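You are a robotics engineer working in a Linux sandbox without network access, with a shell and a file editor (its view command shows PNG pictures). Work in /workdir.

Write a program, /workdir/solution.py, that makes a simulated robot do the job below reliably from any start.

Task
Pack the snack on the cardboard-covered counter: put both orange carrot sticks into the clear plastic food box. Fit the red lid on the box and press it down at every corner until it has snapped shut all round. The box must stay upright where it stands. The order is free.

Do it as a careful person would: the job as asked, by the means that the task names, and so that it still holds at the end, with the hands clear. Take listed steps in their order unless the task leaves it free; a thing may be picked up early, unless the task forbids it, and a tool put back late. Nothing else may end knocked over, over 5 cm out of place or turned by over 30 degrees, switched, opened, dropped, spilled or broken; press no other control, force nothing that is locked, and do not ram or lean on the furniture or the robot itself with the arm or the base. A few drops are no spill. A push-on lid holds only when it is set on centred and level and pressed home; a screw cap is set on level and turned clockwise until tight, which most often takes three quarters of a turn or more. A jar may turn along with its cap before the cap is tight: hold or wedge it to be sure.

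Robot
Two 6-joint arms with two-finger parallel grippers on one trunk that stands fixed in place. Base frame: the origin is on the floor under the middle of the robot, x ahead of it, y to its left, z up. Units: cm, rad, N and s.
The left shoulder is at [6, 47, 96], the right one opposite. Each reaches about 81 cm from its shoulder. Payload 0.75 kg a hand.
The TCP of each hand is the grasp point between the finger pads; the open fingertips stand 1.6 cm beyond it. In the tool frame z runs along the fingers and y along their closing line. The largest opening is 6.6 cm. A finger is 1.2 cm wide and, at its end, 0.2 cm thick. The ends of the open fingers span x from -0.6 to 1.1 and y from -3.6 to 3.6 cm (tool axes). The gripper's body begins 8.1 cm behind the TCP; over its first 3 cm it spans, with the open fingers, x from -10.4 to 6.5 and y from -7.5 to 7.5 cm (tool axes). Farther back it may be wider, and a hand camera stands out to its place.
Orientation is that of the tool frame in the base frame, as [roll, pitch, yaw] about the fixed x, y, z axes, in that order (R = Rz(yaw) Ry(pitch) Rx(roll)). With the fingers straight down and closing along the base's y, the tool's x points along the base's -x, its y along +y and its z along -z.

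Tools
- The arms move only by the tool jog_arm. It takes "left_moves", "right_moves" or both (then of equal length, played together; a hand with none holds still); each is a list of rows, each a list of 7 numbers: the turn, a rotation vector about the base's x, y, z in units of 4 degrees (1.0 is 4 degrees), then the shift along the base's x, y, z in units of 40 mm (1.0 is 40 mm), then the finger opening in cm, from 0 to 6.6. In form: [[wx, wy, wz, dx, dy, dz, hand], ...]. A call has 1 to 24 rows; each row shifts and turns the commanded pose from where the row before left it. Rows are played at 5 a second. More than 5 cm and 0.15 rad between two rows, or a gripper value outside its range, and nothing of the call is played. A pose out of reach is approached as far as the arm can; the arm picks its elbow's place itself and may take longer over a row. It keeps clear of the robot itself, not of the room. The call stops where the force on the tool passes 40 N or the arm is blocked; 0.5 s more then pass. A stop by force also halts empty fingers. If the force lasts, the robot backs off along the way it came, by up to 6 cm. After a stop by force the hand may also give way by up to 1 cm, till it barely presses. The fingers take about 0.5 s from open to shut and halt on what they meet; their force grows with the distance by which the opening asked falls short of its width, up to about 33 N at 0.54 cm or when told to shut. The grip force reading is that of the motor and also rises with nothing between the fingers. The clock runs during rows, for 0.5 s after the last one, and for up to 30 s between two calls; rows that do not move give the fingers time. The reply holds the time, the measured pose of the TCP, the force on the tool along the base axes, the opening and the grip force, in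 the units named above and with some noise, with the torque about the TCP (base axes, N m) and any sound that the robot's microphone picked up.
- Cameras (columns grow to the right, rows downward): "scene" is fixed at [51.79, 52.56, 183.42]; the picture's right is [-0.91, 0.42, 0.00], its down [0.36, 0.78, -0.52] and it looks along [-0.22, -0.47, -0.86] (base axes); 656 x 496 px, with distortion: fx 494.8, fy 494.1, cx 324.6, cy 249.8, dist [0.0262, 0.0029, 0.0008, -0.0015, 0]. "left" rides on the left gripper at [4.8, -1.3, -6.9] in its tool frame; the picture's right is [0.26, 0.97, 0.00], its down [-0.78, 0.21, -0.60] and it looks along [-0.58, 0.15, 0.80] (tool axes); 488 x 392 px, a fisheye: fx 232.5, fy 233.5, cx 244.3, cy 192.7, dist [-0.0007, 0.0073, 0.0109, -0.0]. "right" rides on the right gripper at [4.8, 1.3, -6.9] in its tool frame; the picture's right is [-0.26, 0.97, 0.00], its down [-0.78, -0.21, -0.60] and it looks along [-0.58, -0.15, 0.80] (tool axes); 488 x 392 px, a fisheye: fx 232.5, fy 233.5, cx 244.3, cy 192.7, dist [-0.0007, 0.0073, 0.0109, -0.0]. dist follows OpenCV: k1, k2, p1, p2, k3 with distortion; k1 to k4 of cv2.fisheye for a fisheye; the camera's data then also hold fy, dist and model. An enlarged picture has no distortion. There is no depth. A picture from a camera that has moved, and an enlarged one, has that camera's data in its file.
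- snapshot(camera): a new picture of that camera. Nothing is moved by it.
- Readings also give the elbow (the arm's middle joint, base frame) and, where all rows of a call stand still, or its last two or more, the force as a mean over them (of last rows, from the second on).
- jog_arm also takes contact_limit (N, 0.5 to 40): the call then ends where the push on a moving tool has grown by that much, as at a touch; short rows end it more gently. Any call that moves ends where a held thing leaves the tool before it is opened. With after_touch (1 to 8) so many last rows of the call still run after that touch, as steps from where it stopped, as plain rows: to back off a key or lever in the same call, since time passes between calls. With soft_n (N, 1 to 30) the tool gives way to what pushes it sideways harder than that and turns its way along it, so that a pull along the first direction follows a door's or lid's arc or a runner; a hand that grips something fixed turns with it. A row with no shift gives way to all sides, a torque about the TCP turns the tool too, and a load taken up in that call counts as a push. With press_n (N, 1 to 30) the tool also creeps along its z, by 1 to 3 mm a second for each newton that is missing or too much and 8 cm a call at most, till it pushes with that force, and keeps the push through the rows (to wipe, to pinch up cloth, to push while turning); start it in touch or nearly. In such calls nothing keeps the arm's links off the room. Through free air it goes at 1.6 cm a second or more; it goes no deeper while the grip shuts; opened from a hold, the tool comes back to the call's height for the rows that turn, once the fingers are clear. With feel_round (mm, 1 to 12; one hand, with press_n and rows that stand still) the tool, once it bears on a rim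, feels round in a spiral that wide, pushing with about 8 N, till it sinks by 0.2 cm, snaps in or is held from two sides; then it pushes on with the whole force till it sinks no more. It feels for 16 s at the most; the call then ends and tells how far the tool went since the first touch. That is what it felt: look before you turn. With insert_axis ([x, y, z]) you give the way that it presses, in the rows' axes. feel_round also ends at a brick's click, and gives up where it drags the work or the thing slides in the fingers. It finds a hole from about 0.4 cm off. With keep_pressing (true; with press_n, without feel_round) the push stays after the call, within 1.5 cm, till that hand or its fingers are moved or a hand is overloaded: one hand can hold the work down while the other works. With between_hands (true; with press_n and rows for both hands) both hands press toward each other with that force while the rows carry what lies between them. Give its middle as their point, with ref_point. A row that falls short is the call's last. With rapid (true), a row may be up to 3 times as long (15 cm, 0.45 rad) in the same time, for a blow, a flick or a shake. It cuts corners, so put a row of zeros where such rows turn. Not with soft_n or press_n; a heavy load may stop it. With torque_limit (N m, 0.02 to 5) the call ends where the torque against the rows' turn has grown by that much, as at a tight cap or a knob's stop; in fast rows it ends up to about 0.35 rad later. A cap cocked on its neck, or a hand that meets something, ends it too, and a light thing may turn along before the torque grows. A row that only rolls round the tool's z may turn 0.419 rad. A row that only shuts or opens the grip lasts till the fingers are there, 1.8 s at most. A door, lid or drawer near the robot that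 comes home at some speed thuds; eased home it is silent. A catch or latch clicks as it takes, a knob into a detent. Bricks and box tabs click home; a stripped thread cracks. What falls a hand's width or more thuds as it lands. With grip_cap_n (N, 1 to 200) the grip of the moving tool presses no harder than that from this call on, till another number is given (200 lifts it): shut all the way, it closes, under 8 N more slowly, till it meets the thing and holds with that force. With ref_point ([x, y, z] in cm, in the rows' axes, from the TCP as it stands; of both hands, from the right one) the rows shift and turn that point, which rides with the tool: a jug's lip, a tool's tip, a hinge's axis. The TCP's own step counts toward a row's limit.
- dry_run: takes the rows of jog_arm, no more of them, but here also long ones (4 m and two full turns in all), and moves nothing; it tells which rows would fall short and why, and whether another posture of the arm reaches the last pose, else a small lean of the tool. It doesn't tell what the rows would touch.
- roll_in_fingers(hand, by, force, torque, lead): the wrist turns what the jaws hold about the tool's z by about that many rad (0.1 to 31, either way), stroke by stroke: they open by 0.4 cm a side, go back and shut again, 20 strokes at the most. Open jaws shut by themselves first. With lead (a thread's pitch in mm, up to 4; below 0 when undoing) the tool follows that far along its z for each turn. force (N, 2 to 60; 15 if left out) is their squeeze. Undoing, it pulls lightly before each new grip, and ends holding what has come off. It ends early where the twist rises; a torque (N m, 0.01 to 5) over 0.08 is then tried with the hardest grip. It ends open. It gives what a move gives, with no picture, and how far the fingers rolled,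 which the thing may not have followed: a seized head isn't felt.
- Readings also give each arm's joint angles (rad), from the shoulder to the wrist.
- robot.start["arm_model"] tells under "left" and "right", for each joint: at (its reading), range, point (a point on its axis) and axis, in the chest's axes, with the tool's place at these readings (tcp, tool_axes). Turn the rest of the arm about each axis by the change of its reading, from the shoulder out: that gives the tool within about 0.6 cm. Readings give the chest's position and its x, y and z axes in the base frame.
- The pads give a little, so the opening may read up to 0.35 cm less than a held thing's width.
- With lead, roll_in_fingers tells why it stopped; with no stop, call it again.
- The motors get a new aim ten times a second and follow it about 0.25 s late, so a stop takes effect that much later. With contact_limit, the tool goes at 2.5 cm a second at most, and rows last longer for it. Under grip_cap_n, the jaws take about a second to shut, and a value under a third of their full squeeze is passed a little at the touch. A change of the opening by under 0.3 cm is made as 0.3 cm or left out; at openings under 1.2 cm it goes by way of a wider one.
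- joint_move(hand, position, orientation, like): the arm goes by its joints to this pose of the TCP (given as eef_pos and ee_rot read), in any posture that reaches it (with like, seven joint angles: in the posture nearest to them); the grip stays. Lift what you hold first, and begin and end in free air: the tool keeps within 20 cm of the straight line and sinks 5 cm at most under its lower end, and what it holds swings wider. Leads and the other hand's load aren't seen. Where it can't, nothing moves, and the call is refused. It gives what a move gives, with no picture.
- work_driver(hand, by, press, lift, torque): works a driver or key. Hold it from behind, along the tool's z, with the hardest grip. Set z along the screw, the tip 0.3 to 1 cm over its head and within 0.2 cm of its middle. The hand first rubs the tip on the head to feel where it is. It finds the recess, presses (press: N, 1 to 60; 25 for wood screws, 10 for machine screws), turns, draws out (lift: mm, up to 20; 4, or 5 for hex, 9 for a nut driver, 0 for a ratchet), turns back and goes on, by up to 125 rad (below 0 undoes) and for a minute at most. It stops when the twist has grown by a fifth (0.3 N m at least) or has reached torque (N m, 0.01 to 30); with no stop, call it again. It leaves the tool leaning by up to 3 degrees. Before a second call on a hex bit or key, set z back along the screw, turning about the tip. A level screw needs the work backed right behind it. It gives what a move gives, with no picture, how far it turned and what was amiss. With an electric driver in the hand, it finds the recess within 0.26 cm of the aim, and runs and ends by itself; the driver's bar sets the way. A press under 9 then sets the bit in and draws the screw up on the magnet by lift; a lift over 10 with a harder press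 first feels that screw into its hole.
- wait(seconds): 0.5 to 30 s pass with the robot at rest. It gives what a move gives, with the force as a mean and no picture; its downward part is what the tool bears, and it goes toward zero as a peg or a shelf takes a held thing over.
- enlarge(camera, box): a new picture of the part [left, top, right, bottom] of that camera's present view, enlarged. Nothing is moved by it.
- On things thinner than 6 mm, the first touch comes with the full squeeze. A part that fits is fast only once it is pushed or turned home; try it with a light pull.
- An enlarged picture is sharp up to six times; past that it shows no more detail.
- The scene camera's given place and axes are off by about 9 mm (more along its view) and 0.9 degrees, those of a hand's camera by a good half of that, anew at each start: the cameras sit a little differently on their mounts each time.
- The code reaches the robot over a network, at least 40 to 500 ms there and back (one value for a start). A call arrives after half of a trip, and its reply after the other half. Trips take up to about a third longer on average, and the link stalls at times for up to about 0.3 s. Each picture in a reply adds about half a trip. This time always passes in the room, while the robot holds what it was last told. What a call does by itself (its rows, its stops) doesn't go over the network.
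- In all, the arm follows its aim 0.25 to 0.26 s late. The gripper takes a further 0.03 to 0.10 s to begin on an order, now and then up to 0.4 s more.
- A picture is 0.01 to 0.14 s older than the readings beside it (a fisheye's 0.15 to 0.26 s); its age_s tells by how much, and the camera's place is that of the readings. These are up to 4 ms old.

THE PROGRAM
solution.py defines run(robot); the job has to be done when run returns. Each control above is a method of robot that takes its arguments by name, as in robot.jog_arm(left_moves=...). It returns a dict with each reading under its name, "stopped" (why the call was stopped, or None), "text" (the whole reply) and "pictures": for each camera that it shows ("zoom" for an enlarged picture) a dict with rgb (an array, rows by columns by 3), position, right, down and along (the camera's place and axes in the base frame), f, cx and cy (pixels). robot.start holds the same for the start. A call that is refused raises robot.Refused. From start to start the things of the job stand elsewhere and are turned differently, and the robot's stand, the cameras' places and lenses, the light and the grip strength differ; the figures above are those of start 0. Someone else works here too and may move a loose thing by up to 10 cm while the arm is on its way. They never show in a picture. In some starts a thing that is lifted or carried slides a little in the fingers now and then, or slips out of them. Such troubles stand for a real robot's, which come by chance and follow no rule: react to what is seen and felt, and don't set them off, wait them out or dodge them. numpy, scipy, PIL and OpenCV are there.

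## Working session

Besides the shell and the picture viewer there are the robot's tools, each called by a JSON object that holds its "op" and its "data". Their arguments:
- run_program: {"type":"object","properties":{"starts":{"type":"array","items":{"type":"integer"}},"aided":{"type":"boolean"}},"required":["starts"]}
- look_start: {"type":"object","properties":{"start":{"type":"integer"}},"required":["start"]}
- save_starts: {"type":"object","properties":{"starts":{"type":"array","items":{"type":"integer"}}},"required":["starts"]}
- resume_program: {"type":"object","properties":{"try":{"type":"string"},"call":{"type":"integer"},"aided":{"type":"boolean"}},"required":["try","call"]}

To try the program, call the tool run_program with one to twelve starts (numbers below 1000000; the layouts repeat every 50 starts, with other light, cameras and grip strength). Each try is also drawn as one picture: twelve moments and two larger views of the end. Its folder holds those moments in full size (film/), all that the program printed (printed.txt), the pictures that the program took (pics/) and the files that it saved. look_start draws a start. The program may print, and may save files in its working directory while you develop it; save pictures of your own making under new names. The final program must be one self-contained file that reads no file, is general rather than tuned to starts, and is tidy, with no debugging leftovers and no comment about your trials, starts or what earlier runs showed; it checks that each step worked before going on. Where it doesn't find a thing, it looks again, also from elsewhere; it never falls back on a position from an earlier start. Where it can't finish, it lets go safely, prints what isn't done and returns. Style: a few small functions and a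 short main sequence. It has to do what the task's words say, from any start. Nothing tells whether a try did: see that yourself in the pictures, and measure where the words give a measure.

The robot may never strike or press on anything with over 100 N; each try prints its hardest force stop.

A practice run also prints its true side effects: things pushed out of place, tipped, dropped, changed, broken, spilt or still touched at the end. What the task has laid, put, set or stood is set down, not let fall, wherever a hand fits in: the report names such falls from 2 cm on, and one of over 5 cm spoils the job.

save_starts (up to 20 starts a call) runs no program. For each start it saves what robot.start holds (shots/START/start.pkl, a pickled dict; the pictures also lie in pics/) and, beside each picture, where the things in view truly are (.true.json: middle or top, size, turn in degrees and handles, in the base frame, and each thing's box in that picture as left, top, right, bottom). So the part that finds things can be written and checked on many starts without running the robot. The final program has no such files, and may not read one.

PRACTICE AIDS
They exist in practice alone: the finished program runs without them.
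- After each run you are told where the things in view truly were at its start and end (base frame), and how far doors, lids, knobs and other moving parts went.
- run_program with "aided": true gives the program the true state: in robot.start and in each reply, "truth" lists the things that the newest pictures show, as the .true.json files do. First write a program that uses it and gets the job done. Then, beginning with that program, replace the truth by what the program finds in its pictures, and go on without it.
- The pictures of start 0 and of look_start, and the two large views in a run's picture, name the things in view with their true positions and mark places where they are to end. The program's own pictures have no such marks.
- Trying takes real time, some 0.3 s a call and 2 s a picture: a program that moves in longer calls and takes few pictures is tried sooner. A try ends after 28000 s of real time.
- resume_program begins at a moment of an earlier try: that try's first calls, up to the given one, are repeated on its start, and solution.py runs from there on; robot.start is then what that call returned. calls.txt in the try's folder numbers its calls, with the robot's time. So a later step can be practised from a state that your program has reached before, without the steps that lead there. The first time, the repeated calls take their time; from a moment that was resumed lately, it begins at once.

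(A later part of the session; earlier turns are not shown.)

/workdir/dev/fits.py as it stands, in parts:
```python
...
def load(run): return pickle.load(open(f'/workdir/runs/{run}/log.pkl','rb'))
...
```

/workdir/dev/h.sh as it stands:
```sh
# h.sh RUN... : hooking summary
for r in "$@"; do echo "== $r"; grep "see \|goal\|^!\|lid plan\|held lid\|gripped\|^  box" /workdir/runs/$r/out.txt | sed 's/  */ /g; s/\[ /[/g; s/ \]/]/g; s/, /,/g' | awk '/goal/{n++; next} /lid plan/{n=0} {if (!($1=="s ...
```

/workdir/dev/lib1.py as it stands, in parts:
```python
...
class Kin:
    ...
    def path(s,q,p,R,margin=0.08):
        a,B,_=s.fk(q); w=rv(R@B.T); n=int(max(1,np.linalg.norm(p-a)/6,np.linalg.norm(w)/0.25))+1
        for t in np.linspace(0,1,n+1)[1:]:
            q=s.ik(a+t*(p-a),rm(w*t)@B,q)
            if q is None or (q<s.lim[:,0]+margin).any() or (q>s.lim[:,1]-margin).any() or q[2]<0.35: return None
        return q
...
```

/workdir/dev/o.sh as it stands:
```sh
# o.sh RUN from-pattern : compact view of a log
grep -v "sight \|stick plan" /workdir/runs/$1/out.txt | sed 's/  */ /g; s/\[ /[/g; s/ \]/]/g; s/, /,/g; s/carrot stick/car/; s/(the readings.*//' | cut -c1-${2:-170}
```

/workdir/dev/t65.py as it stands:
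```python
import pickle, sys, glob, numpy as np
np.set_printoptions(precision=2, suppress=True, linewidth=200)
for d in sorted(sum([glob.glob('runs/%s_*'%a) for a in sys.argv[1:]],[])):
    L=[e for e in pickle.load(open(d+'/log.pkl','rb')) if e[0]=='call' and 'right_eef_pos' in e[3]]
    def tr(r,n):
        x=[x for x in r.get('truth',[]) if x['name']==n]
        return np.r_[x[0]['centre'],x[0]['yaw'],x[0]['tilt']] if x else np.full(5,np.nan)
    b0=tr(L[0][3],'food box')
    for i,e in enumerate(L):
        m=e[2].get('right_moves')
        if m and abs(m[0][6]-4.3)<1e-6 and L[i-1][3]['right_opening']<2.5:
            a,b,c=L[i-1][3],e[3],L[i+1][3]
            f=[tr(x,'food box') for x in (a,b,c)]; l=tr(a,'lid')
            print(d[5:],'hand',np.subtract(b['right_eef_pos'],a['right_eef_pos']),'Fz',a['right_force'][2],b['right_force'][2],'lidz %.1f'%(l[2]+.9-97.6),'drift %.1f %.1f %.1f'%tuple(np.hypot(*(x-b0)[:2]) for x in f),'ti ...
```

```bash
cd /workdir && python3 dev/t65.py 043 042; cat dev/lidcalls.py
```

```text
042_start104 hand [-0.1   0.06  0.06] Fz 0.3 0.1 lidz 1.5 drift 0.9 0.9 0.9 tilt [np.float64(0.0), np.float64(0.0), np.float64(0.0)] end 1.0
042_start106 hand [ 0.07 -0.01  0.32] Fz -8.3 -4.1 lidz 1.8 drift 0.7 0.7 0.7 tilt [np.float64(0.0), np.float64(0.0), np.float64(0.0)] end 0.7
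042_start108 hand [-0.01 -0.16 -0.44] Fz 5.8 4.4 lidz 1.9 drift 1.0 0.9 0.9 tilt [np.float64(0.0), np.float64(0.0), np.float64(0.0)] end 1.3
042_start110 hand [ 0.   -0.03  0.03] Fz -2.3 0.7 lidz 1.7 drift 1.3 1.3 1.3 tilt [np.float64(0.0), np.float64(0.0), np.float64(0.0)] end 1.4
042_start112 hand [ 0.01 -0.06  0.03] Fz -0.2 -0.1 lidz 1.5 drift 0.7 0.7 0.7 tilt [np.float64(0.0), np.float64(0.0), np.float64(0.0)] end 1.1
042_start116 hand [-0.16  0.05  0.  ] Fz -0.1 -2.5 lidz 1.7 drift 0.6 0.7 0.7 tilt [np.float64(0.0), np.float64(0.0), np.float64(0.0)] end 0.7
042_start119 hand [ 0.01 -0.01  0.02] Fz 0.4 -0.1 lidz 1.4 drift 1.9 1.9 1.9 tilt [np.float64(0.0), np.float64(0.0), np.float64(0.0)] end 2.0
042_start124 hand [-0.03 -0.02 -0.09] Fz 2.2 -0.9 lidz 1.7 drift 0.7 0.7 0.7 tilt [np.float64(0.0), np.float64(0.0), np.float64(0.0)] end 1.5
043_start106 hand [-0.08 -0.01  0.13] Fz 2.0 0.9 lidz 1.8 drift 0.7 0.7 0.7 tilt [np.float64(0.0), np.float64(0.0), np.float64(0.0)] end 0.3
043_start109 hand [ 0.04 -0.17 -0.15] Fz 2.0 -0.9 lidz 1.7 drift 0.6 0.6 0.6 tilt [np.float64(0.0), np.float64(0.0), np.float64(0.0)] end 3.0
043_start109 hand [ 0.07 -0.06  0.07] Fz -0.2 -0.7 lidz 1.8 drift 3.0 3.0 3.0 tilt [np.float64(0.0), np.float64(0.0), np.float64(0.0)] end 3.0
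043_start111 hand [-0.03  0.   -0.02] Fz 2.3 1.4 lidz 1.4 drift 0.6 0.6 0.6 tilt [np.float64(0.0), np.float64(0.0), np.float64(0.0)] end 0.6
043_start114 hand [ 0.23 -0.33 -0.16] Fz 4.2 0.8 lidz 2.5 drift 0.9 0.9 0.9 tilt [np.float64(0.0), np.float64(0.0), np.float64(0.0)] end 1.7
043_start114 hand [-0.02 -0.01  0.05] Fz 0.9 0.5 lidz 2.1 drift 2.4 2.4 2.4 tilt [np.float64(0.0), np.float64(0.0), np.float64(0.0)] end 1.7
043_start117 hand [0.18 0.04 0.73] Fz -3.5 1.3 lidz 1.5 drift 1.5 1.9 4.1 tilt [np.float64(0.0), np.float64(6.0), np.float64(0.0)] end 6.2
043_start120 hand [-0.32  0.21  0.56] Fz 7.3 8.7 lidz 1.4 drift 2.1 2.8 5.7 tilt [np.float64(0.0), np.float64(12.0), np.float64(0.0)] end 6.7
043_start120 hand [-0.13  0.    0.56] Fz 1.0 -0.1 lidz 1.5 drift 6.7 6.8 6.8 tilt [np.float64(0.0), np.float64(0.0), np.float64(0.0)] end 6.7
043_start123 hand [-0.12  0.01  0.02] Fz -1.0 -7.6 lidz 1.7 drift 0.8 0.8 0.8 tilt [np.float64(0.0), np.float64(0.0), np.float64(0.0)] end 0.8
043_start125 hand [ 0.   -0.04  0.68] Fz 3.8 4.5 lidz 1.4 drift 0.6 0.9 1.3 tilt [np.float64(0.0), np.float64(5.0), np.float64(0.0)] end 2.0
043_start125 hand [ 0.07 -0.09 -0.02] Fz 2.6 0.5 lidz 1.5 drift 1.8 1.8 1.8 tilt [np.float64(0.0), np.float64(0.0), np.float64(0.0)] end 2.0
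043_start126 hand [-0.08 -0.06  0.01] Fz -1.3 -4.0 lidz 1.5 drift 0.4 0.4 0.4 tilt [np.float64(0.0), np.float64(0.0), np.float64(0.0)] end 0.5
import pickle, sys, numpy as np
L=[e for e in pickle.load(open('runs/%s/log.pkl'%sys.argv[1],'rb')) if e[0]=='call']
a,b=int(sys.argv[2]),int(sys.argv[3])
for i,e in enumerate(L[a:b],a):
    r=e[3]
    if 'right_eef_pos' not in r: continue
    k=e[2]; n=len(k.get('right_moves',[]))
    print(i,e[1][:3],n,r['t'],r['right_eef_pos'],r['right_opening'],r['right_force'],[(x['centre'],x['yaw'],x['tilt']) for x in r.get('truth',[]) if x['name']=='lid'], r['stopped'] or '')
```

```bash
cd /workdir && sh dev/h.sh 043_start122 043_start114 | grep -v "does not find"; sh dev/o.sh 043_start122 200 | sed -n '/find lid/,$p' | head -70
```

```text
== 043_start122
 ! sticks seen 0.00 0 20.8
  gripped 1.08 93.17 [(54.7,32.1,92.0,29.0,0),(51.0,10.6,92.1,-20.0,0)]
 ! sticks seen 0.79 1 122.9
  gripped 1.08 93.1 [(54.7,32.3,92.2,30.0,5),(44.9,-3.6,92.4,-133.0,0)]
 ! sticks seen 1.15 2 225.0
  lid plan 28 0 180 [180,180] True
  gripped 1.93 93.95 [(41.2,-22.0,93.4,-90.0,1)]
 ! the lid is not held properly 142 271.3
 ! the right arm was stopped: stopped in row 3 (right hand): the held thing left the tool; the commanded pose is now the measured 
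  lid plan 28 0 180 [180,180] True
  gripped 1.93 93.94 [(42.5,-22.3,93.4,-91.0,1)]
0  see [1.16 6.48 4.68 -3.49 7.34 -1.54] 0.68 true [-0.62 -1.68 7.] -4 tilt 12 178
  box [-0.03 -0.13 -0.01 -0.04 0.04 -0.] 0.89
 ! the right arm was stopped: stopped in row 4 (right hand): the force on the tool passed its limit at 40 N (the readings are from
  lid plan 28 0 180 [180,180] True
  gripped 1.93 93.95 [(42.6,-22.0,93.4,-90.0,1)]
 ! the right arm was stopped: stopped in row 8 (right hand): the held thing left the tool; the commanded pose is now the measured 
 ! the right arm finds no way to turn the lid over 237 462.5
 ! the right arm finds no way to turn the lid over 245 482.7
 ! the right arm finds no way to turn the lid over 253 505.1
 ! the right arm finds no way to turn the lid over 261 527.9
 ! the right arm finds no way to turn the lid over 269 550.0
 ! Not done: the carrot sticks are in the box,but the lid is not shut.
 ! end 270 554.8
== 043_start114
 ! sticks seen 0.00 0 27.1
  gripped 1.1 93.22 [(45.4,25.4,92.0,-71.0,0),(36.4,17.3,92.0,171.0,0)]
 ! sticks seen 0.82 1 109.5
  gripped 1.07 93.25 [(35.6,1.5,92.4,23.0,0),(36.4,17.2,92.1,169.0,1)]
 ! sticks seen 1.09 2 184.0
  lid plan -20 0 0 [0,0] True
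  gripped 1.93 93.67 [(31.0,-17.0,93.3,-90.0,0)]
0  see [-0.99 -0.07 5.23 -15.82 -1.86 2.08] 0.86 true [0.96 -0.54 5.6] 3 tilt 14 126
  box [0.02 0.02 -0. 0.03 -0. 0.07] 0.67
3  see [0.09 0.75 3.12 -9.97 -4.9 -0.04] 0.77 true [-0.11 -1.48 3.6] 1 tilt 9 144
4  see [0.51 1.01 2.15 -9.14 1.81 0.06] 0.83 true [-0.36 -1.49 2.6] 0 tilt 7 147
5  see [0.34 -0.19 2. -7.55 3.06 1.49] 0.83 true [-0.2 -0.1 2.4] -9 tilt 6 150
 ! the lid has caught on the box 150 272.5
  lid plan -28 0 180 [0,0] True
  gripped 1.9 93.9 [(30.7,-17.1,93.5,-86.0,4)]
 ! the right arm was stopped: stopped in row 4 (right hand): the held thing left the tool; the commanded pose is now the measured 
  lid plan -28 0 0 [0,0] True
  gripped 1.93 93.78 [(33.0,-16.9,93.4,-83.0,0)]
0  see [-1.89 0.63 5.21 -14.73 -3.11 3.89] 0.84 true [1.63 -0.82 5.4] 4 tilt 13 228
  box [0.02 -0.02 -0. 0.02 0.01 0.06] 0.68
3  see [0.13 0.66 2.97 -10.15 -4.44 -0.5] 0.74 true [-0.42 -1.06 3.4] -2 tilt 9 241
4  see [0.52 1.03 2.17 -9.65 0.92 0.57] 0.76 true [-0.64 -1.39 2.5] 1 tilt 7 244
5  see [0.42 -0.4 2.13 -8.38 1.25 0.03] 0.75 true [-0.07 0.07 2.5] -9 tilt 7 247
5  see [0.72 -0.89 1.79 6.36 5.06 1.12] 0.73 true [-0.28 0.42 2.1] -8 tilt 9 250
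5  see [0.54 -0.73 1.8 5.4 4.19 1.17] 0.75 true [-0.14 0.42 2.1] -8 tilt 8 264
 ! rubbed [0.54 -0.73 1.8 5.4 4.19 1.17] true [-0.14 0.42 2.1] -8 tilt 8 [(35.5,1.8,94.5,-135.0,0)]
5  see [0.16 0.1 2.21 6.89 4.2 1.29] 0.76 true [-0.21 0.35 2.1] -8 tilt 8 277
 ! rubbed [0.16 0.1 2.21 6.89 4.2 1.29] true [-0.21 0.35 2.1] -8 tilt 8 [(34.8,1.8,94.5,-135.0,0)]
5  see [-0.1 0.59 2.18 6.78 4.22 1.31] 0.79 true [-0.21 0.35 2.1] -8 tilt 8 290
 ! rubbed [-0.1 0.59 2.18 6.78 4.22 1.31] true [-0.21 0.35 2.1] -8 tilt 8 [(34.3,2.1,94.5,-135.0,0)]
5  see [-0.6 1.33 2.16 6.37 4.48 1.56] 0.78 true [-0.14 0.28 2.1] -7 tilt 8 303
 ! rubbed [-0.6 1.33 2.16 6.37 4.48 1.56] true [-0.14 0.28 2.1] -7 tilt 8 [(33.5,2.4,94.5,-135.0,0)]
 ! the lid does not sit level on the box 303 535.1
  lid plan -20 0 0 [0,0] True
  gripped 1.93 99.03 [(33.9,2.3,98.8,-142.0,7)]
 ! the lid did not sit right 324 573.2
  lid plan 28 0 180 [180,180] True
  gripped 1.95 93.56 [(33.7,-16.1,93.4,-82.0,1)]
 ! the right arm was stopped: stopped in row 4 (right hand): the held thing left the tool; the commanded pose is now the measured 
  lid plan -20 0 0 [0,0] True
  gripped 1.93 93.66 [(31.5,-16.4,93.3,-89.0,0)]
0  see [-1.57 1.1 5.38 -14.27 -2.83 3.79] 0.84 true [1.27 -1.13 5.5] 3 tilt 13 403
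  box [0. 0.02 -0. 0.01 0. 0.03] 0.70
3  see [0.12 0.73 3.04 -10.41 -5.11 0.15] 0.83 true [0.02 -0.99 3.3] 0 tilt 9 421
4  see [0.56 0.77 1.97 -10.27 -0.01 0.02] 0.82 true [-0.12 -0.99 2.2] 0 tilt 8 424
5  see [0.45 -0.26 1.83 -9.41 -0.02 -0.1] 0.80 true [0. 0. 2.1] 0 tilt 7 427
5  see [0.4 -0.54 0.59 -1.84 -1.08 -0.38] 0.85 true [-0. 0.14 0.9] 0 tilt 0 430
 ! end 494 852.7
find lid [41.15 -19.82 93.05 0. 0. 88.9] right 118 228.4
 found [40.69 -22.19 94.18 0. 0. 87.79] [(41.0,-22.0,93.3,-90.0,0)] skew [-0.73 0.98 -0.]
 lid plan 28 0 180 [180,180] True
 watch [43.23 -0.45 96.25 -3.37 0.11 -133.95] 0.81
 close lid [40.75 -22.19 93.63 -2.19 1.35 -91.37] 0.86 [(41.0,-22.0,93.3,-90.0,0)]
 close lid [40.86 -22.38 93.59 -2.65 0.82 -91.8] 0.76 [(41.0,-22.0,93.3,-90.0,0)]
 close lid [40.87 -22.38 93.64 -2.62 0.87 -91.77] 0.76 [(41.0,-22.0,93.3,-90.0,0)]
 gripped 1.93 93.95 [(41.2,-22.0,93.4,-90.0,1)]
! the lid is not held properly 142 271.3
 >> 144 278.1 ['stopped in row 3 (right hand): the held thing left the tool; the commanded pose is now the measured one']
! the right arm was stopped: stopped in row 3 (right hand): the held thing left the tool; the commanded pose is now the measured one
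find lid [42.53 -19.84 93.25 0. 0. 88.35] right 149 287.2
 found [41.89 -22.44 94.14 0. 0. 87.52] [(42.3,-22.2,93.3,-90.0,0)] skew [-0.8 1.59 0.]
 lid plan 28 0 180 [180,180] True
 watch [43.34 -0.27 95.99 -3.57 0.62 -133.98] 0.78
 close lid [42.05 -22.46 93.46 -2.88 1.24 -91.68] 0.87 [(42.3,-22.2,93.3,-90.0,0)]
 close lid [42.19 -22.65 93.5 -3.19 0.73 -92.08] 0.74 [(42.3,-22.2,93.3,-90.0,0)]
 close lid [42.22 -22.67 93.61 -3.22 0.61 -92.25] 0.74 [(42.3,-22.2,93.3,-90.0,0)]
 gripped 1.93 93.94 [(42.5,-22.3,93.4,-91.0,1)]
 see [1.16 6.48 4.68 -3.49 7.34 -1.54] 0.68 true [-0.62 -1.68 7.] -4 tilt 12 178
 box [-0.03 -0.13 -0.01 -0.04 0.04 -0.] 0.89
 goal [0.6 0.8 4.6 -10. 5. 0.]
 >> 179 344.1 ['stopped in row 4 (right hand): the force on the tool passed its limit at 40 N 
! the right arm was stopped: stopped in row 4 (right hand): the force on the tool passed its limit at 40 N 
find lid [42.62 -19.92 92.97 0. 0. 88.53] right 195 374.6
 found [42.05 -22.25 94.18 0. 0. 87.56] [(42.5,-22.0,93.3,-90.0,0)] skew [-0.96 1.19 0.01]
 lid plan 28 0 180 [180,180] True
 watch [43.9 -1.32 97.09 0.84 -0.15 -134.17] 0.76
 close lid [42.25 -22.26 93.58 -2.49 1.13 -91.73] 0.87 [(42.5,-22.0,93.3,-90.0,0)]
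 close lid [42.4 -22.46 93.54 -2.72 0.69 -91.98] 0.69 [(42.5,-22.0,93.3,-90.0,0)]
 close lid [42.42 -22.46 93.64 -2.75 0.51 -92.24] 0.75 [(42.5,-22.0,93.3,-90.0,0)]
 gripped 1.93 93.95 [(42.6,-22.0,93.4,-90.0,1)]
 >> 227 434.5 ['stopped in row 8 (right hand): the held thing left the tool; the commanded pose is now the measured one']
! the right arm was stopped: stopped in row 8 (right hand): the held thing left the tool; the commanded pose is now the measured one 227 434.5
find lid [49.59 -11.25 90.06 0. 0. 59.8] right 231 445.0
 found [50.15 -10.94 90.61 -179.06 -2.75 57.57] [(50.0,-10.9,92.3,-120.0,180)] skew [-0.53 0.39 0.02]
! the right arm finds no way to turn the lid over 237 462.5
find lid [49.44 -11.58 89.66 0. 0. 59.41] right 239 467.7
 found [50.22 -10.97 90.67 179.42 -2.12 57.06] [(50.0,-10.9,92.3,-120.0,180)] skew [-0.94 0.17 0.01]
! the right arm finds no way to turn the lid over 245 482.7
find lid [49.3 -11.84 89.35 0. 0. 59.36] right 247 487.4
 found [50.07 -10.81 90.57 -178.26 -3.48 58.16] [(50.0,-10.9,92.3,-120.0,180)] skew [-0.07 0.63 0.02]
! the right arm finds no way to turn the lid over 253 505.1
find lid [49.72 -11. 90.36 0. 0. 59.82] right 255 510.4
 found [50.08 -10.89 90.57 -179.36 -2.87 57.52] [(50.0,-10.9,92.3,-120.0,180)] skew [-0.35 0.5 0.02]
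! the right arm finds no way to turn the lid over 261 527.9
find lid [49.46 -11.5 89.77 0. 0. 59.56] right 263 533.1
 found [50.18 -11.03 90.69 179.5 -2.26 57.06] [(50.0,-10.9,92.3,-120.0,180)] skew [-0.89 0.24 0.01]
! the right arm finds no way to turn the lid over 269 550.0
! Not done: the cars are in the box,but the lid is not shut.
! end 270 554.8
```

View /workdir/runs/043_start122/film.png

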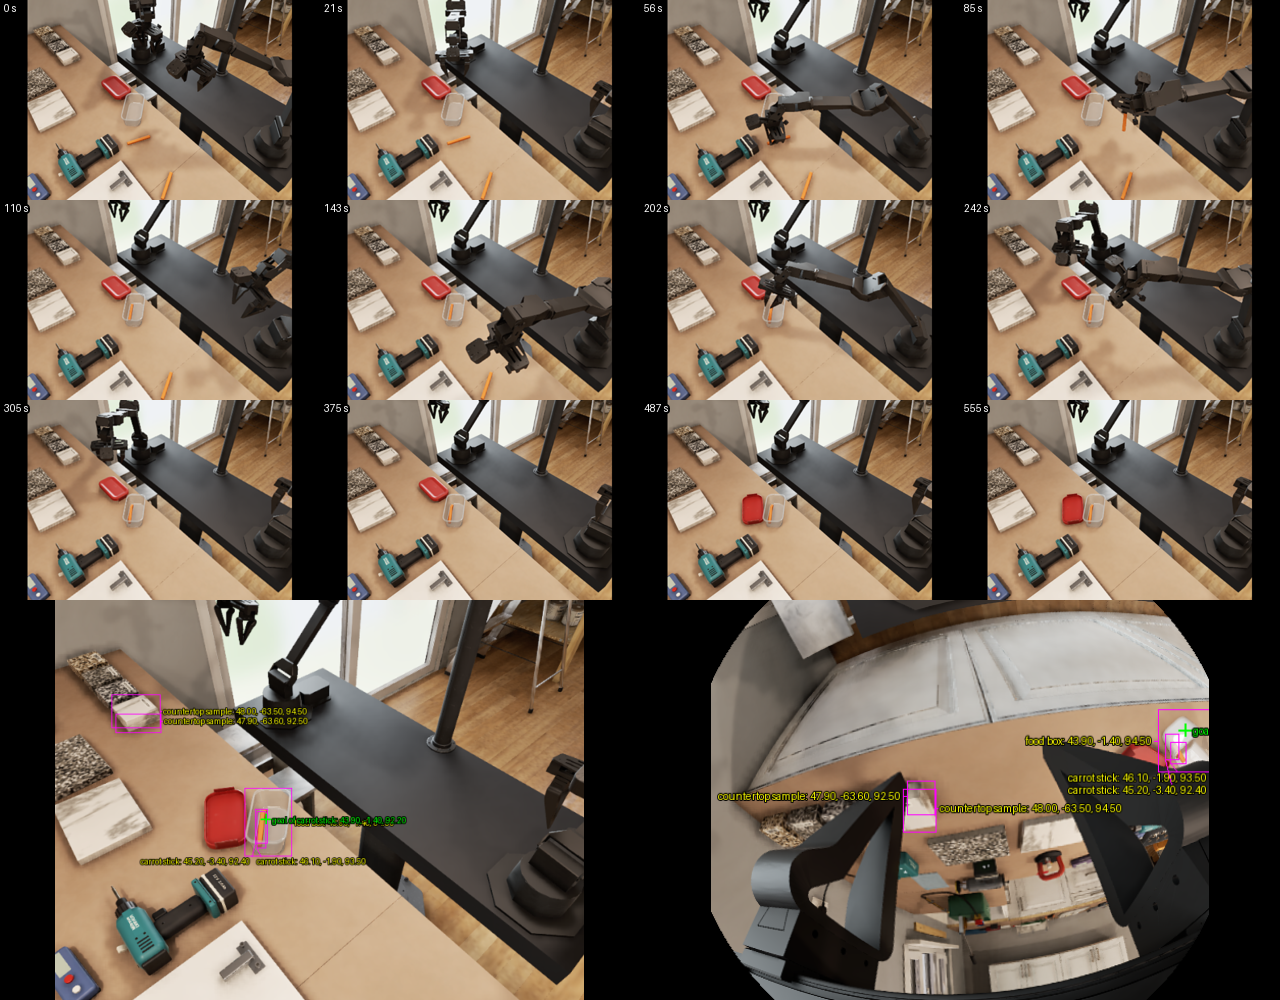

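```bash
cd /workdir && python3 dev/lidcalls.py 043_start122 139 146; echo; python3 dev/lidcalls.py 043_start122 173 184; echo;  python3 dev/lidcalls.py 043_start122 223 229; echo; python3 dev/lidcalls.py 043_start114 191 197; echo; python3 dev/lidcalls.py 043_start114 362 368
```

```text
140 jog 2 268.5 [35.52, -22.57, 93.89] 3.18 [-7.9, -5.9, 2.6] [([41.0, -22.0, 93.3], -90.0, 0)] 
141 jog 3 269.9 [35.64, -22.54, 93.95] 1.93 [-9.6, -5.2, -0.2] [([41.2, -22.0, 93.4], -90.0, 1)] 
142 jog 4 271.3 [35.7, -22.56, 97.67] 1.57 [-1.3, 1.9, -5.0] [([41.6, -22.3, 94.7], -91.0, 27)] 
143 jog 0 276.1 [35.72, -22.52, 97.89] 1.57 [0.3, 3.9, -4.7] [([41.6, -22.2, 94.9], -91.0, 27)] 
144 jog 3 278.1 [35.55, -22.31, 95.9] 0.0 [-0.3, 0.8, 0.6] [([42.3, -22.2, 93.3], -90.0, 0)] stopped in row 3 (right hand): the held thing left the tool; the commanded pose is now the measured one
145 jog 4 279.4 [32.94, -24.23, 98.11] 0.0 [8.2, 9.0, 0.0] [([42.3, -22.2, 93.3], -90.0, 0)] 

173 jog 2 335.9 [36.83, -22.73, 93.93] 3.18 [-9.5, -4.5, 0.8] [([42.3, -22.2, 93.3], -90.0, 0)] 
174 jog 3 337.2 [36.95, -22.79, 93.94] 1.93 [-6.2, -5.2, 3.3] [([42.5, -22.3, 93.4], -91.0, 1)] 
175 jog 4 338.6 [36.97, -22.75, 97.54] 1.93 [-2.3, 3.9, -4.9] [([42.6, -22.5, 96.8], -91.0, 2)] 
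176 jog 4 340.1 [37.15, -22.79, 104.32] 1.93 [3.7, -0.3, -8.3] [([42.6, -22.6, 103.2], -91.0, 3)] 
177 jog 9 342.6 [40.73, 0.49, 105.02] 1.93 [-7.8, -25.6, 2.7] [([44.7, -3.0, 103.7], -137.0, 12)] 
179 jog 10 344.1 [40.8, 0.73, 104.62] 1.93 [5.1, 15.6, 4.2] [([44.7, -2.9, 103.2], -138.0, 12)] stopped in row 4 (right hand): the force on the tool passed its limit at 40 N (the readings are from after the stop) (hand on the other arm); the commanded pose is now the measured one
180 jog 0 347.2 [40.8, 0.7, 104.54] 1.93 [3.9, 12.3, 2.9] [([44.7, -2.9, 103.2], -138.0, 12)] 
181 jog 2 348.1 [40.73, 0.72, 105.75] 1.93 [-6.4, -16.7, -7.4] [([44.7, -2.9, 104.4], -138.0, 12)] 
182 jog 10 351.5 [36.83, -23.03, 97.04] 1.93 [1.9, -0.9, 4.4] [([42.4, -22.6, 96.1], -91.0, 6)] 
183 jog 3 352.6 [36.82, -22.72, 95.45] 1.93 [3.5, -0.8, 5.8] [([42.4, -22.3, 94.7], -91.0, 3)] 

223 jog 2 427.8 [37.01, -22.42, 93.94] 3.18 [6.7, 9.0, -5.2] [([42.5, -22.0, 93.3], -90.0, 0)] 
224 jog 3 429.2 [36.99, -22.41, 93.95] 1.93 [7.4, 5.8, 0.3] [([42.6, -22.0, 93.4], -90.0, 1)] 
225 jog 4 430.6 [37.11, -22.41, 97.77] 1.93 [-0.6, 2.5, -3.8] [([42.7, -22.3, 97.1], -91.0, 2)] 
226 jog 4 432.1 [37.13, -22.25, 104.17] 1.93 [1.8, -1.4, -8.3] [([42.6, -22.3, 103.1], -91.0, 3)] 
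227 jog 8 434.5 [40.08, 0.89, 103.79] 0.0 [8.7, 25.8, 2.3] [([50.0, -10.9, 92.3], -120.0, 180)] stopped in row 8 (right hand): the held thing left the tool; the commanded pose is now the measured one
228 jog 0 439.9 [40.11, 0.75, 103.89] 0.0 [6.8, 19.3, 0.8] [([50.0, -10.9, 92.3], -120.0, 180)] 

191 jog 2 359.1 [35.52, -17.18, 93.85] 3.2 [20.0, 4.9, 3.2] [([31.1, -17.1, 93.3], -86.0, 0)] 
192 jog 2 360.2 [35.55, -17.05, 93.87] 3.2 [-16.5, -11.1, 15.5] [([31.1, -17.1, 93.3], -86.0, 0)] 
193 jog 3 361.7 [35.56, -17.04, 93.9] 1.9 [-14.0, -11.1, 14.4] [([30.7, -17.1, 93.5], -86.0, 4)] 
194 jog 4 363.1 [35.12, -16.88, 96.7] 1.9 [-2.2, -0.6, -8.5] [([30.3, -17.0, 96.2], -85.0, 4)] 
195 jog 4 365.3 [35.34, -16.79, 104.08] 0.0 [-3.3, -1.1, -0.3] [([33.1, -17.0, 93.3], -83.0, 0)] stopped in row 4 (right hand): the held thing left the tool; the commanded pose is now the measured one
196 jog 0 368.2 [35.34, -16.79, 104.09] 0.0 [-1.4, -0.7, -0.6] [([33.1, -17.0, 93.3], -83.0, 0)] 

362 jog 2 647.6 [26.91, -16.5, 94.16] 3.2 [6.2, 11.7, -2.2] [([33.5, -16.1, 93.4], -82.0, 1)] 
363 jog 2 648.8 [26.93, -16.57, 93.62] 3.2 [0.0, -1.5, 5.8] [([33.5, -16.1, 93.3], -82.0, 0)] 
364 jog 3 650.3 [26.93, -16.59, 93.56] 1.95 [0.8, -0.8, 4.5] [([33.7, -16.1, 93.4], -82.0, 1)] 
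365 jog 4 651.9 [26.74, -16.38, 97.57] 1.93 [1.1, -0.5, -7.1] [([33.5, -16.4, 96.9], -83.0, 3)] 
366 jog 4 654.0 [26.94, -16.28, 104.18] 0.0 [-0.3, -0.1, 1.6] [([31.5, -16.4, 93.3], -89.0, 0)] stopped in row 4 (right hand): the held thing left the tool; the commanded pose is now the measured one
367 jog 0 658.3 [26.94, -16.28, 104.17] 0.0 [-0.2, -0.4, 1.5] [([31.5, -16.4, 93.3], -89.0, 0)] 
```

```bash
cd /workdir && grep -H "lid plan\|left the tool\|not held" runs/0[23][0-9]_*/out.txt runs/04*/out.txt | sed 's/runs.//; s/.out.txt//; s/start//' | grep -v ">>" | cut -c1-75 | awk -F: '{k=$1; $1=""; gsub(/  +/," "); gsub(/lid plan /,""); gsub(/the right arm was stopped.*/,"SLIP"); gsub(/the left arm was stopped.*/,"LSLIP"); gsub(/\[.*\]/,""); a[k]=a[k] " |" $0} END{for(k in a) print k a[k]}' | sort | cut -c1-200
```

```text
020_1 | -28 2 0  | -20 0 0  | -28 2 0 
020_13 | 28 2 0  | 0 0 180  | ! SLIP | 28 3.5 0 
020_22 | 20 0 0 
020_8 | -20 0 180 
020_9 | -28 0 0  | -28 0 0  | -28 0 0 
021_0 | 0 -2 180  True | ! the lid is not held properly 38 86.2 | 0 -2 180  True | ! the lid is not held properly 75 150.0 | -10 -2 180  True | ! the lid is not held properly 131 264.7
021_1 | -28 2 0  True | -20 0 0  True | -28 0 0  True
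021_13 | -28 -2 180  True
021_16 | -20 0 0  True | -20 0 0  True | ! SLIP | 0 0 180  True
021_26 | 0 0 0  False
021_5 | 0 2 180  True
021_8 | -20 0 180  True | -20 0 0  True | -20 0 180  True
021_9 | -28 0 0  True | -28 0 0  True | -10 0 0  True
025_0 | 0 -2 180  True
025_1 | -28 2 0  True
025_16 | -20 0 0  True
025_20 | 28 0 180  True
025_27 | 0 0 180  True
025_33 | 0 0 180  True
025_8 | -20 0 180  True
025_9 | -28 0 0  True
026_52 | 0 0 180  True
026_53 | ! the carrot stick is not held properly 38 82.7 | ! the carrot stick is not held properly 130 246.1 | 0 0 180  True | 0 0 180  True | 0 0 180  True
026_54 | 0 0 180  True
026_56 | 0 0 180  True
026_57 | ! the carrot stick is not held properly 34 67.4
026_60 | ! the carrot stick is not held properly 80 153.1 | ! the carrot stick is not held properly 110 208.4 | 0 0 180  True | ! the lid is not held properly 243 452.6 | 0 0 180  True | ! the lid is 
026_61 | ! the carrot stick is not held properly 233 437.0
026_63 | -28 0 180  True
026_64 | -20 0 0  True
029_53 | 0 0 180  True
029_57 | 0 0 180  True | ! SLIP | 0 0 180  True
029_60 | 0 0 180  True
029_61 | 0 0 180  True
029_62 | -20 0 0  True
029_63 | -28 -2 180  True | -10 0 180  True
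029_65 | 0 0 180  True | 0 0 180  True | 0 0 180  True
029_67 | 0 0 180  True
037_102 | 0 0 180  True | ! SLIP | 0 0 180  True | ! the lid is not held properly 67 147.7 | 0 0 180  True | ! the lid is not held properly 100 219.5 | 0 0 180  True | ! the lid is not held properly 1
037_103 | 0 0 180  True
037_105 | 0 2 180  True | ! SLIP | 0 2 180  True
037_107 | 0 0 180  True | ! the lid is not held properly 34 69.9 | ! SLIP | 0 0 180  True | ! SLIP | 0 0 180  True
037_113 | -28 0 180  True
037_115 | 0 0 180  True
037_118 | 0 0 180  True | ! the lid is not held properly 33 62.4 | ! SLIP | 0 0 180  True | 0 0 180  True
037_121 | 0 0 180  True
040_102 | ! SLIP
041_102 | 0 0 180  True
042_104 | 0 0 180  True
042_106 | ! the carrot stick is not held properly 33 62.2 | ! the carrot stick is not held properly 108 196.2 | ! the carrot stick is not held properly 133 240.7 | 0 0 180  True | 0 0 180  True
042_108 | -20 0 180  True
042_110 | 0 0 180  True
042_112 | -20 0 0  True | -20 0 0  True | -20 0 0  True
042_114 | -20 0 0  True | -20 0 0  True | -20 0 0  True | -20 0 0  True | -20 0 0  True | -20 0 0  True | -20 0 0  True | -20 0 0  True
042_116 | -20 0 0  True
042_119 | -20 0 0  True
042_124 | 10 0 180  True
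043_106 | 0 0 180  True
043_109 | -28 0 0  True | -10 0 0  True | -28 2 0  True
043_111 | 0 0 180  True
043_114 | -20 0 0  True | -28 0 180  True | ! SLIP | -28 0 0  True | -20 0 0  True | 28 0 180  True | ! SLIP | -20 0 0  True
043_117 | 0 0 180  True | 0 2 180  True | 0 0 0  True | 0 0 0  True | 0 0 0  True | 0 0 0  True | 0 0 0  True | 0 0 0  True
043_120 | 28 0 180  True | 28 0 180  False | 28 0 180  True
043_122 | 28 0 180  True | ! the lid is not held properly 142 271.3 | ! SLIP | 28 0 180  True | 28 0 180  True | ! SLIP
043_123 | 0 0 180  True
043_125 | 0 0 180  True | 0 0 180  True | 0 0 180  True
043_126 | 0 0 0  False
```

```bash
cd /workdir/dev && cat ff.py; cat u.py; cat t69.py; for r in 043_start109 043_start114; do grep -n "watch" -B4 ../runs/$r/out.txt | grep "watch\|sight" | cut -c1-120;  python3 fits.py $r | awk '$2=="pale" && ($NF=="0.8"||$NF=="0.6")' ; done
```

```text
from fits import *
ims=[]
for a in sys.argv[2:]:
    run,ns=a.split(':'); F=[e for e in load(run) if e[0]=='fit']
    for n in ns.split(','):
        e=F[int(n)]; v=views(e)[0]; ims.append(draw(v,[(SH[e[1]],e[3][0])],440/v.picture['rgb'].shape[1],f'{run[-7:]} {n} n{e[2]["n"]} q{e[3][1]:.2f}'))
c=int(sys.argv[1]); h=max(i.shape[0] for i in ims); M=np.zeros((h*((len(ims)+c-1)//c),440*c,3),np.uint8)
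for k,i in enumerate(ims): M[k//c*h:k//c*h+i.shape[0],k%c*440:k%c*440+i.shape[1]]=i
cv2.imwrite('/workdir/v/a.png',M)
import sys,pickle,time; sys.path[:0]=['/workdir/dev','/workdir/src']
from a_vision import *; from lay import layout; from mont import mont
np.set_printoptions(precision=2,suppress=True,linewidth=220)
def err(T,t): return np.r_[T[:2,3]-t['centre'][:2],(heading(T)-t['yaw']+90)%180-90]
def six(T): return np.r_[T[:3,3],Rotation.from_matrix(T[:3,:3]).as_euler('xyz',degrees=True)]
def draw(v,items,up=1.,label=None,gamma=1):
    im=cv2.resize(np.ascontiguousarray(v.picture['rgb'][:,:,::-1]),None,fx=up,fy=up,interpolation=cv2.INTER_CUBIC if up>=1 else cv2.INTER_AREA)
    for k,(sh,T) in enumerate(items):
        X,D=outline(sh,inv(v.pose)@T)
        for u in v.pixels(apply(T,X)): cv2.circle(im,tuple(np.round(np.clip((u+.5)*up-.5,-1e4,1e4)*16).astype(int).tolist()),12,[(0,255,0),(255,0,0),(0,255,255),(255,0,255)][k%4],-1,cv2.LINE_AA,4)
    if label: cv2.putText(im,label,(5,18),0,0.55,(0,255,255),2)
    return im
from fits import *
ims=[]
for a in sys.argv[1:]:
    run,n=a.split(':'); e=[e for e in load(run) if e[0]=='fit'][int(n)]; v=views(e)[0]; k=e[2]; sh=SH[e[1]]
    T,q=fit(v,sh,k['guess'],k['reach'],k['doubt']); print(a,six(k['guess']),six(T),q,k['doubt'])
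    ims.append(draw(v,[(sh,T),(sh,k['guess'])],440/v.rgb.shape[1],a[-12:]+' %.2f'%q))
    c=np.nan_to_num(v.colour[sh.colour]); ims.append(cv2.resize(np.uint8(np.clip(np.dstack([-c,0*c,c])*255+60,0,255)),ims[-1].shape[1::-1]))
c=3 if len(ims)%3==0 else 2; ims=ims[::2]+ims[1::2]; c=len(ims)//2
cv2.imwrite('/workdir/v/a.png',np.vstack([np.hstack(ims[:c]),np.hstack(ims[c:])]))
60-    sight box [38.68  1.65 98.36  1.6   0.21 19.81] m 0.74
61-    sight box [ 40.71   4.59  98.67  -0.65  -9.74 121.58] m 0.22
62:  watch [38.72  1.36 98.96  0.97 -0.95 20.73] 0.71
114-    sight box [39.62  4.85 99.09 -4.16 -2.83 21.81] m 0.60
115-    sight box [ 43.21   5.06  97.38   0.82  -6.2  112.36] m 0.35
116:  watch [38.72  5.41 98.28  0.44  0.24 21.7 ] 0.84
123 pale 108 [38.72  1.36 98.96  0.97 -0.95 20.73] 0.71 0.8
128 pale 125 [ 0.19 -0.02  0.    0.01 -0.01 -0.  ] 0.49 0.6
199 pale 253 [38.72  5.41 98.28  0.44  0.24 21.7 ] 0.84 0.8
204 pale 271 [ 0.03  0.02 -0.   -0.03 -0.01 -0.02] 0.68 0.6
58-    sight box [34.84  1.36 98.36 -2.76 -2.2  22.45] m 0.63
59-    sight box [ 38.5    1.51  96.51  -0.35  -7.48 119.57] m 0.23
60-    sight box [ 37.01   4.72 102.02   0.32   2.23 120.67] m 0.12
61:  watch [34.19  1.66 97.7   0.16  0.58 21.88] 0.78
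85-    sight box [34.04  1.89 97.25  0.4   0.19 34.56] m 0.79
86-    sight box [ 38.17   1.69  98.65  -1.53   0.94 122.85] m 0.31
87-    sight box [ 34.69   6.11 102.34  -3.02  -3.87 127.29] m 0.14
88:  watch [34.22  1.8  97.38  0.49  0.05 34.37] 0.79
100-    sight box [34.32  2.08 98.12 -0.37  0.21 34.62] m 0.59
101-    sight box [ 37.91   2.69  97.46  14.44  -3.1  113.5 ] m 0.12
102:  watch [34.41  1.98 97.84  0.4   0.06 33.91] 0.75
152-    sight box [33.23  2.   95.91 -2.7  -0.87 43.31] m 0.59
153-    sight box [ 35.43   4.72  97.    -3.63  -4.46 136.64] m 0.07
154:  watch [  31.8     3.32   96.66   -3.67   -0.53 -136.98] 0.80
167-    sight box [31.98  3.4  97.52  3.36  0.92 42.42] m 0.53
168-    sight box [ 36.15   2.78  95.85   0.86  15.2  134.6 ] m 0.08
169-    sight box [34.54  5.71 97.45  3.46 -5.17 45.45] m 0.05
170:  watch [32.87  2.8  97.91 -0.21  0.16 42.41] 0.76
124 pale 108 [34.19  1.66 97.7   0.16  0.58 21.88] 0.78 0.8
129 pale 126 [ 0.02  0.02 -0.    0.03 -0.    0.07] 0.67 0.6
172 pale 175 [34.22  1.8  97.38  0.49  0.05 34.37] 0.79 0.8
212 pale 211 [34.41  1.98 97.84  0.4   0.06 33.91] 0.75 0.8
217 pale 228 [ 0.02 -0.02 -0.    0.02  0.01  0.06] 0.68 0.6
287 pale 349 [  31.8     3.32   96.66   -3.67   -0.53 -136.98] 0.80 0.8
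327 pale 382 [32.87  2.8  97.91 -0.21  0.16 42.41] 0.76 0.8
332 pale 403 [ 0.    0.02 -0.    0.01  0.    0.03] 0.70 0.6
```

```bash
cd /workdir/dev && sed -i 's/440/W/g; 2s/.*/ims=[]; W=int(sys.argv[1].split("x")[1]) if "x" in sys.argv[1] else 440; sys.argv[1]=sys.argv[1].split("x")[0]/' ff.py && python3 ff.py 2x760 043_start109:123,199 043_start114:124,135
```

```text
(no output)
```

View /workdir/v/a.png

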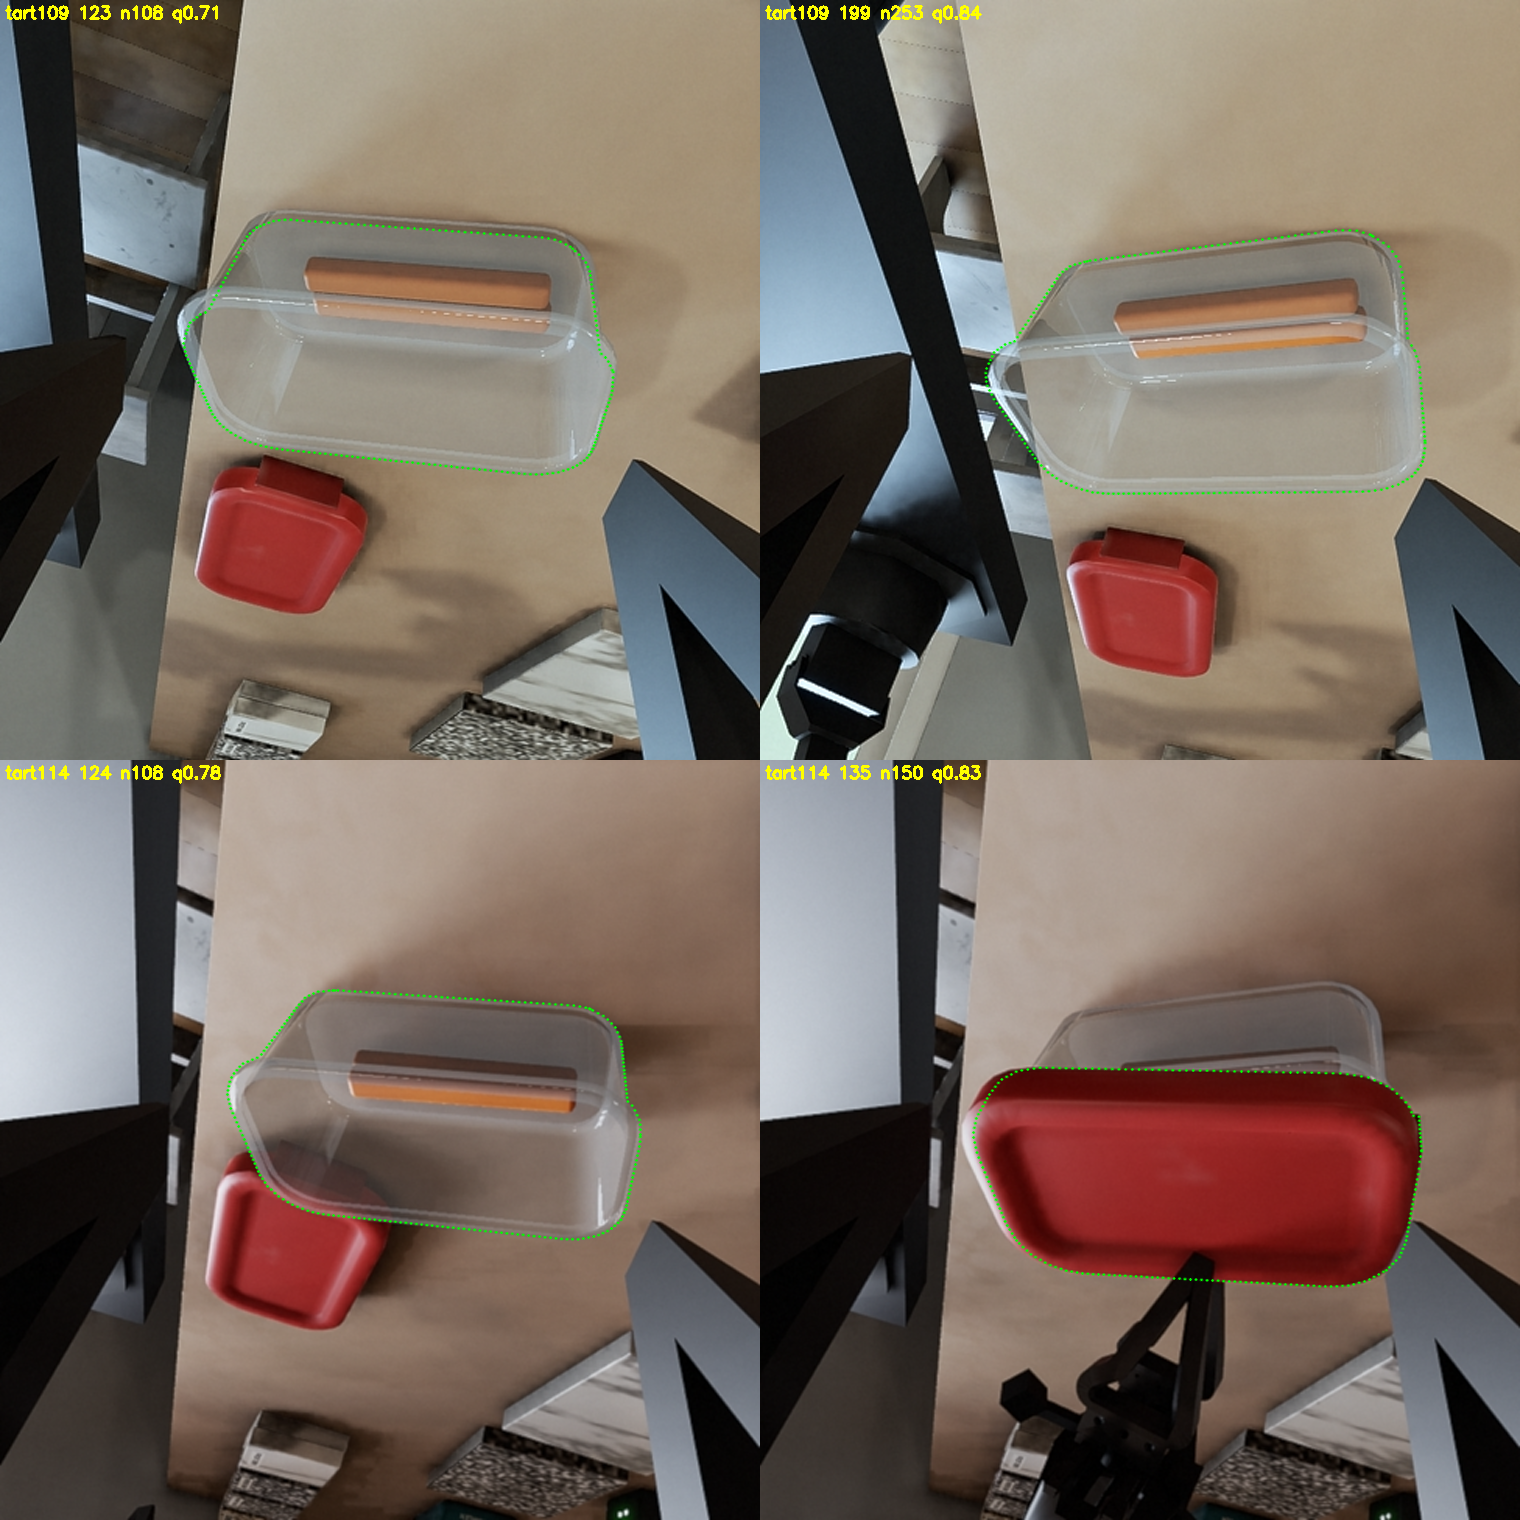

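```bash
cd /workdir/dev && du -sh ../runs; ls ../runs | tr '\n' ' '; cat > mkwatch.py <<'E'
"""collect watch episodes: empty-box zoom + lid zooms with truth"""
from fits import *
import os
out=[]
for run in sorted(os.listdir('../runs')):
    if run[:3]<'021' or not os.path.exists(f'../runs/{run}/log.pkl'): continue
    try: F=[e for e in load(run) if e[0]=='fit']
    except Exception as ex: print(run,ex); continue
    ep=None
    for i,e in enumerate(F):
        k=e[2]; p=k['pictures'][0]
        if p.get('model')=='fisheye' or 'dist' in p and np.any(p['dist']): continue
        tr={t['name']:t for t in k['truth'] or []}
        if e[1]=='pale' and k['reach']==0.8:
            ep=dict(run=run,i=i,picture=p,pose=k['poses'][0],guess=k['guess'],box=e[3][0],q=e[3][1],truth=tr.get('food box'),lids=[]); out.append(ep)
        elif e[1]=='red' and ep is not None and 'lid' in tr:
            ep['lids'].append(dict(i=i,picture=p,pose=k['poses'][0],guess=k['guess'],reach=k['reach'],doubt=k['doubt'],T=e[3][0],q=e[3][1],truth=tr['lid'],boxtruth=tr.get('food box')))
    print(run,[(len(e['lids']),e['truth'] is not None) for e in out if e['run']==run],flush=True)
for ep in out:
    L=ep['lids']; ep['lids']=[L[j] for j in sorted(set(j for j in (0,len(L)//3,len(L)//2,2*len(L)//3) if j<len(L)))]
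pickle.dump(out,open('watch.pkl','wb')); print(len(out),sum(len(e['lids']) for e in out))
E
python3 mkwatch.py 2>&1 | tail -70 | tr '\n' ';'; ls -la watch.pkl
```

```text
5.4G	../runs
003_start10 004_start10 005_start10 006_start10 007_start10 008_start10 009_start10 009_start22 009_start4 010_start10 011_start10 011_start20 011_start22 011_start4 012_start0 012_start1 012_start10 012_start11 012_start2 012_start3 012_start4 012_start5 012_start6 012_start7 012_start8 012_start9 013_start10 014_start0 014_start1 014_start11 014_start12 014_start2 014_start3 014_start4 014_start5 014_start6 014_start7 014_start8 014_start9 015_start10 016_start10 017_start10 017_start2 017_start20 017_start4 018_start10 018_start2 018_start20 018_start4 019_start1 019_start13 019_start2 019_start20 019_start22 019_start8 020_start1 020_start13 020_start22 020_start26 020_start8 020_start9 021_start0 021_start1 021_start13 021_start16 021_start26 021_start5 021_start8 021_start9 022_start1 023_start1 024_start8 025_start0 025_start1 025_start16 025_start20 025_start27 025_start33 025_start8 025_start9 026_start52 026_start53 026_start54 026_start56 026_start57 026_start60 026_start61 026_start62 026_start63 026_start64 029_start53 029_start57 029_start60 029_start61 029_start62 029_start63 029_start65 029_start67 030_start61 031_start61 032_start63 033_start63 034_start63 035_start63 036_start63 037_start102 037_start103 037_start105 037_start107 037_start113 037_start115 037_start118 037_start121 038_start102 039_start102 040_start102 041_start102 042_start104 042_start106 042_start108 042_start110 042_start112 042_start114 042_start116 042_start119 042_start122 042_start124 043_start106 043_start109 043_start111 043_start114 043_start117 043_start120 043_start122 043_start123 043_start125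 043_start126 021_start9 [];022_start1 [];023_start1 [];024_start8 [];025_start0 [(7, True)];025_start1 [(7, True)];025_start16 [(7, True)];025_start20 [(7, True)];025_start27 [(7, True)];025_start33 [(7, True)];025_start8 [(8, True)];025_start9 [(7, True)];026_start52 [(10, True)];026_start53 [(7, True), (8, True)];026_start54 [(7, True)];026_start56 [(7, True)];026_start57 [];026_start60 [(0, True), (0, True), (0, True), (0, True), (0, True)];026_start61 [];026_start62 [];026_start63 [(7, True)];026_start64 [(7, True)];029_start53 [(8, True)];029_start57 [(0, True), (7, True)];029_start60 [(7, True)];029_start61 [(7, True)];029_start62 [(7, True)];029_start63 [(7, True)];029_start65 [(7, True), (7, True)];029_start67 [(7, True)];030_start61 [];031_start61 [];032_start63 [];033_start63 [];034_start63 [];035_start63 [];036_start63 [];037_start102 [(0, True), (0, True), (0, True), (0, True), (7, True)];037_start103 [(7, True)];037_start105 [(0, True), (10, True)];037_start107 [(0, True), (0, True), (8, True)];037_start113 [(7, True)];037_start115 [(9, True)];037_start118 [(0, True), (6, True), (9, True)];037_start121 [(8, True)];038_start102 [];039_start102 [];040_start102 [];041_start102 [(8, True)];042_start104 [(10, True)];042_start106 [(8, True), (7, True)];042_start108 [(8, True)];042_start110 [(9, True)];042_start112 [(7, True)];042_start114 [(0, True), (0, True), (0, True), (0, True), (0, True)];042_start116 [(10, True)];042_start119 [(7, True)];042_start122 [];042_start124 [(8, True)];043_start106 [(7, True)];043_start109 [(12, True), (7, True)];043_start111 [(7, True)];043_start114 [(7, True), (0, True), (11, True), (0, True), (8, True)];043_start117 [(11, True)];043_start120 [(12, True), (7, True)];043_start122 [(0, True), (1, True), (0, True)];043_start123 [(8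, True)];043_start125 [(11, True), (9, True)];043_start126 [(7, True)];81 229;-rw-r--r-- 1 agent agent 221861734 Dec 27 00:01 watch.pkl
```

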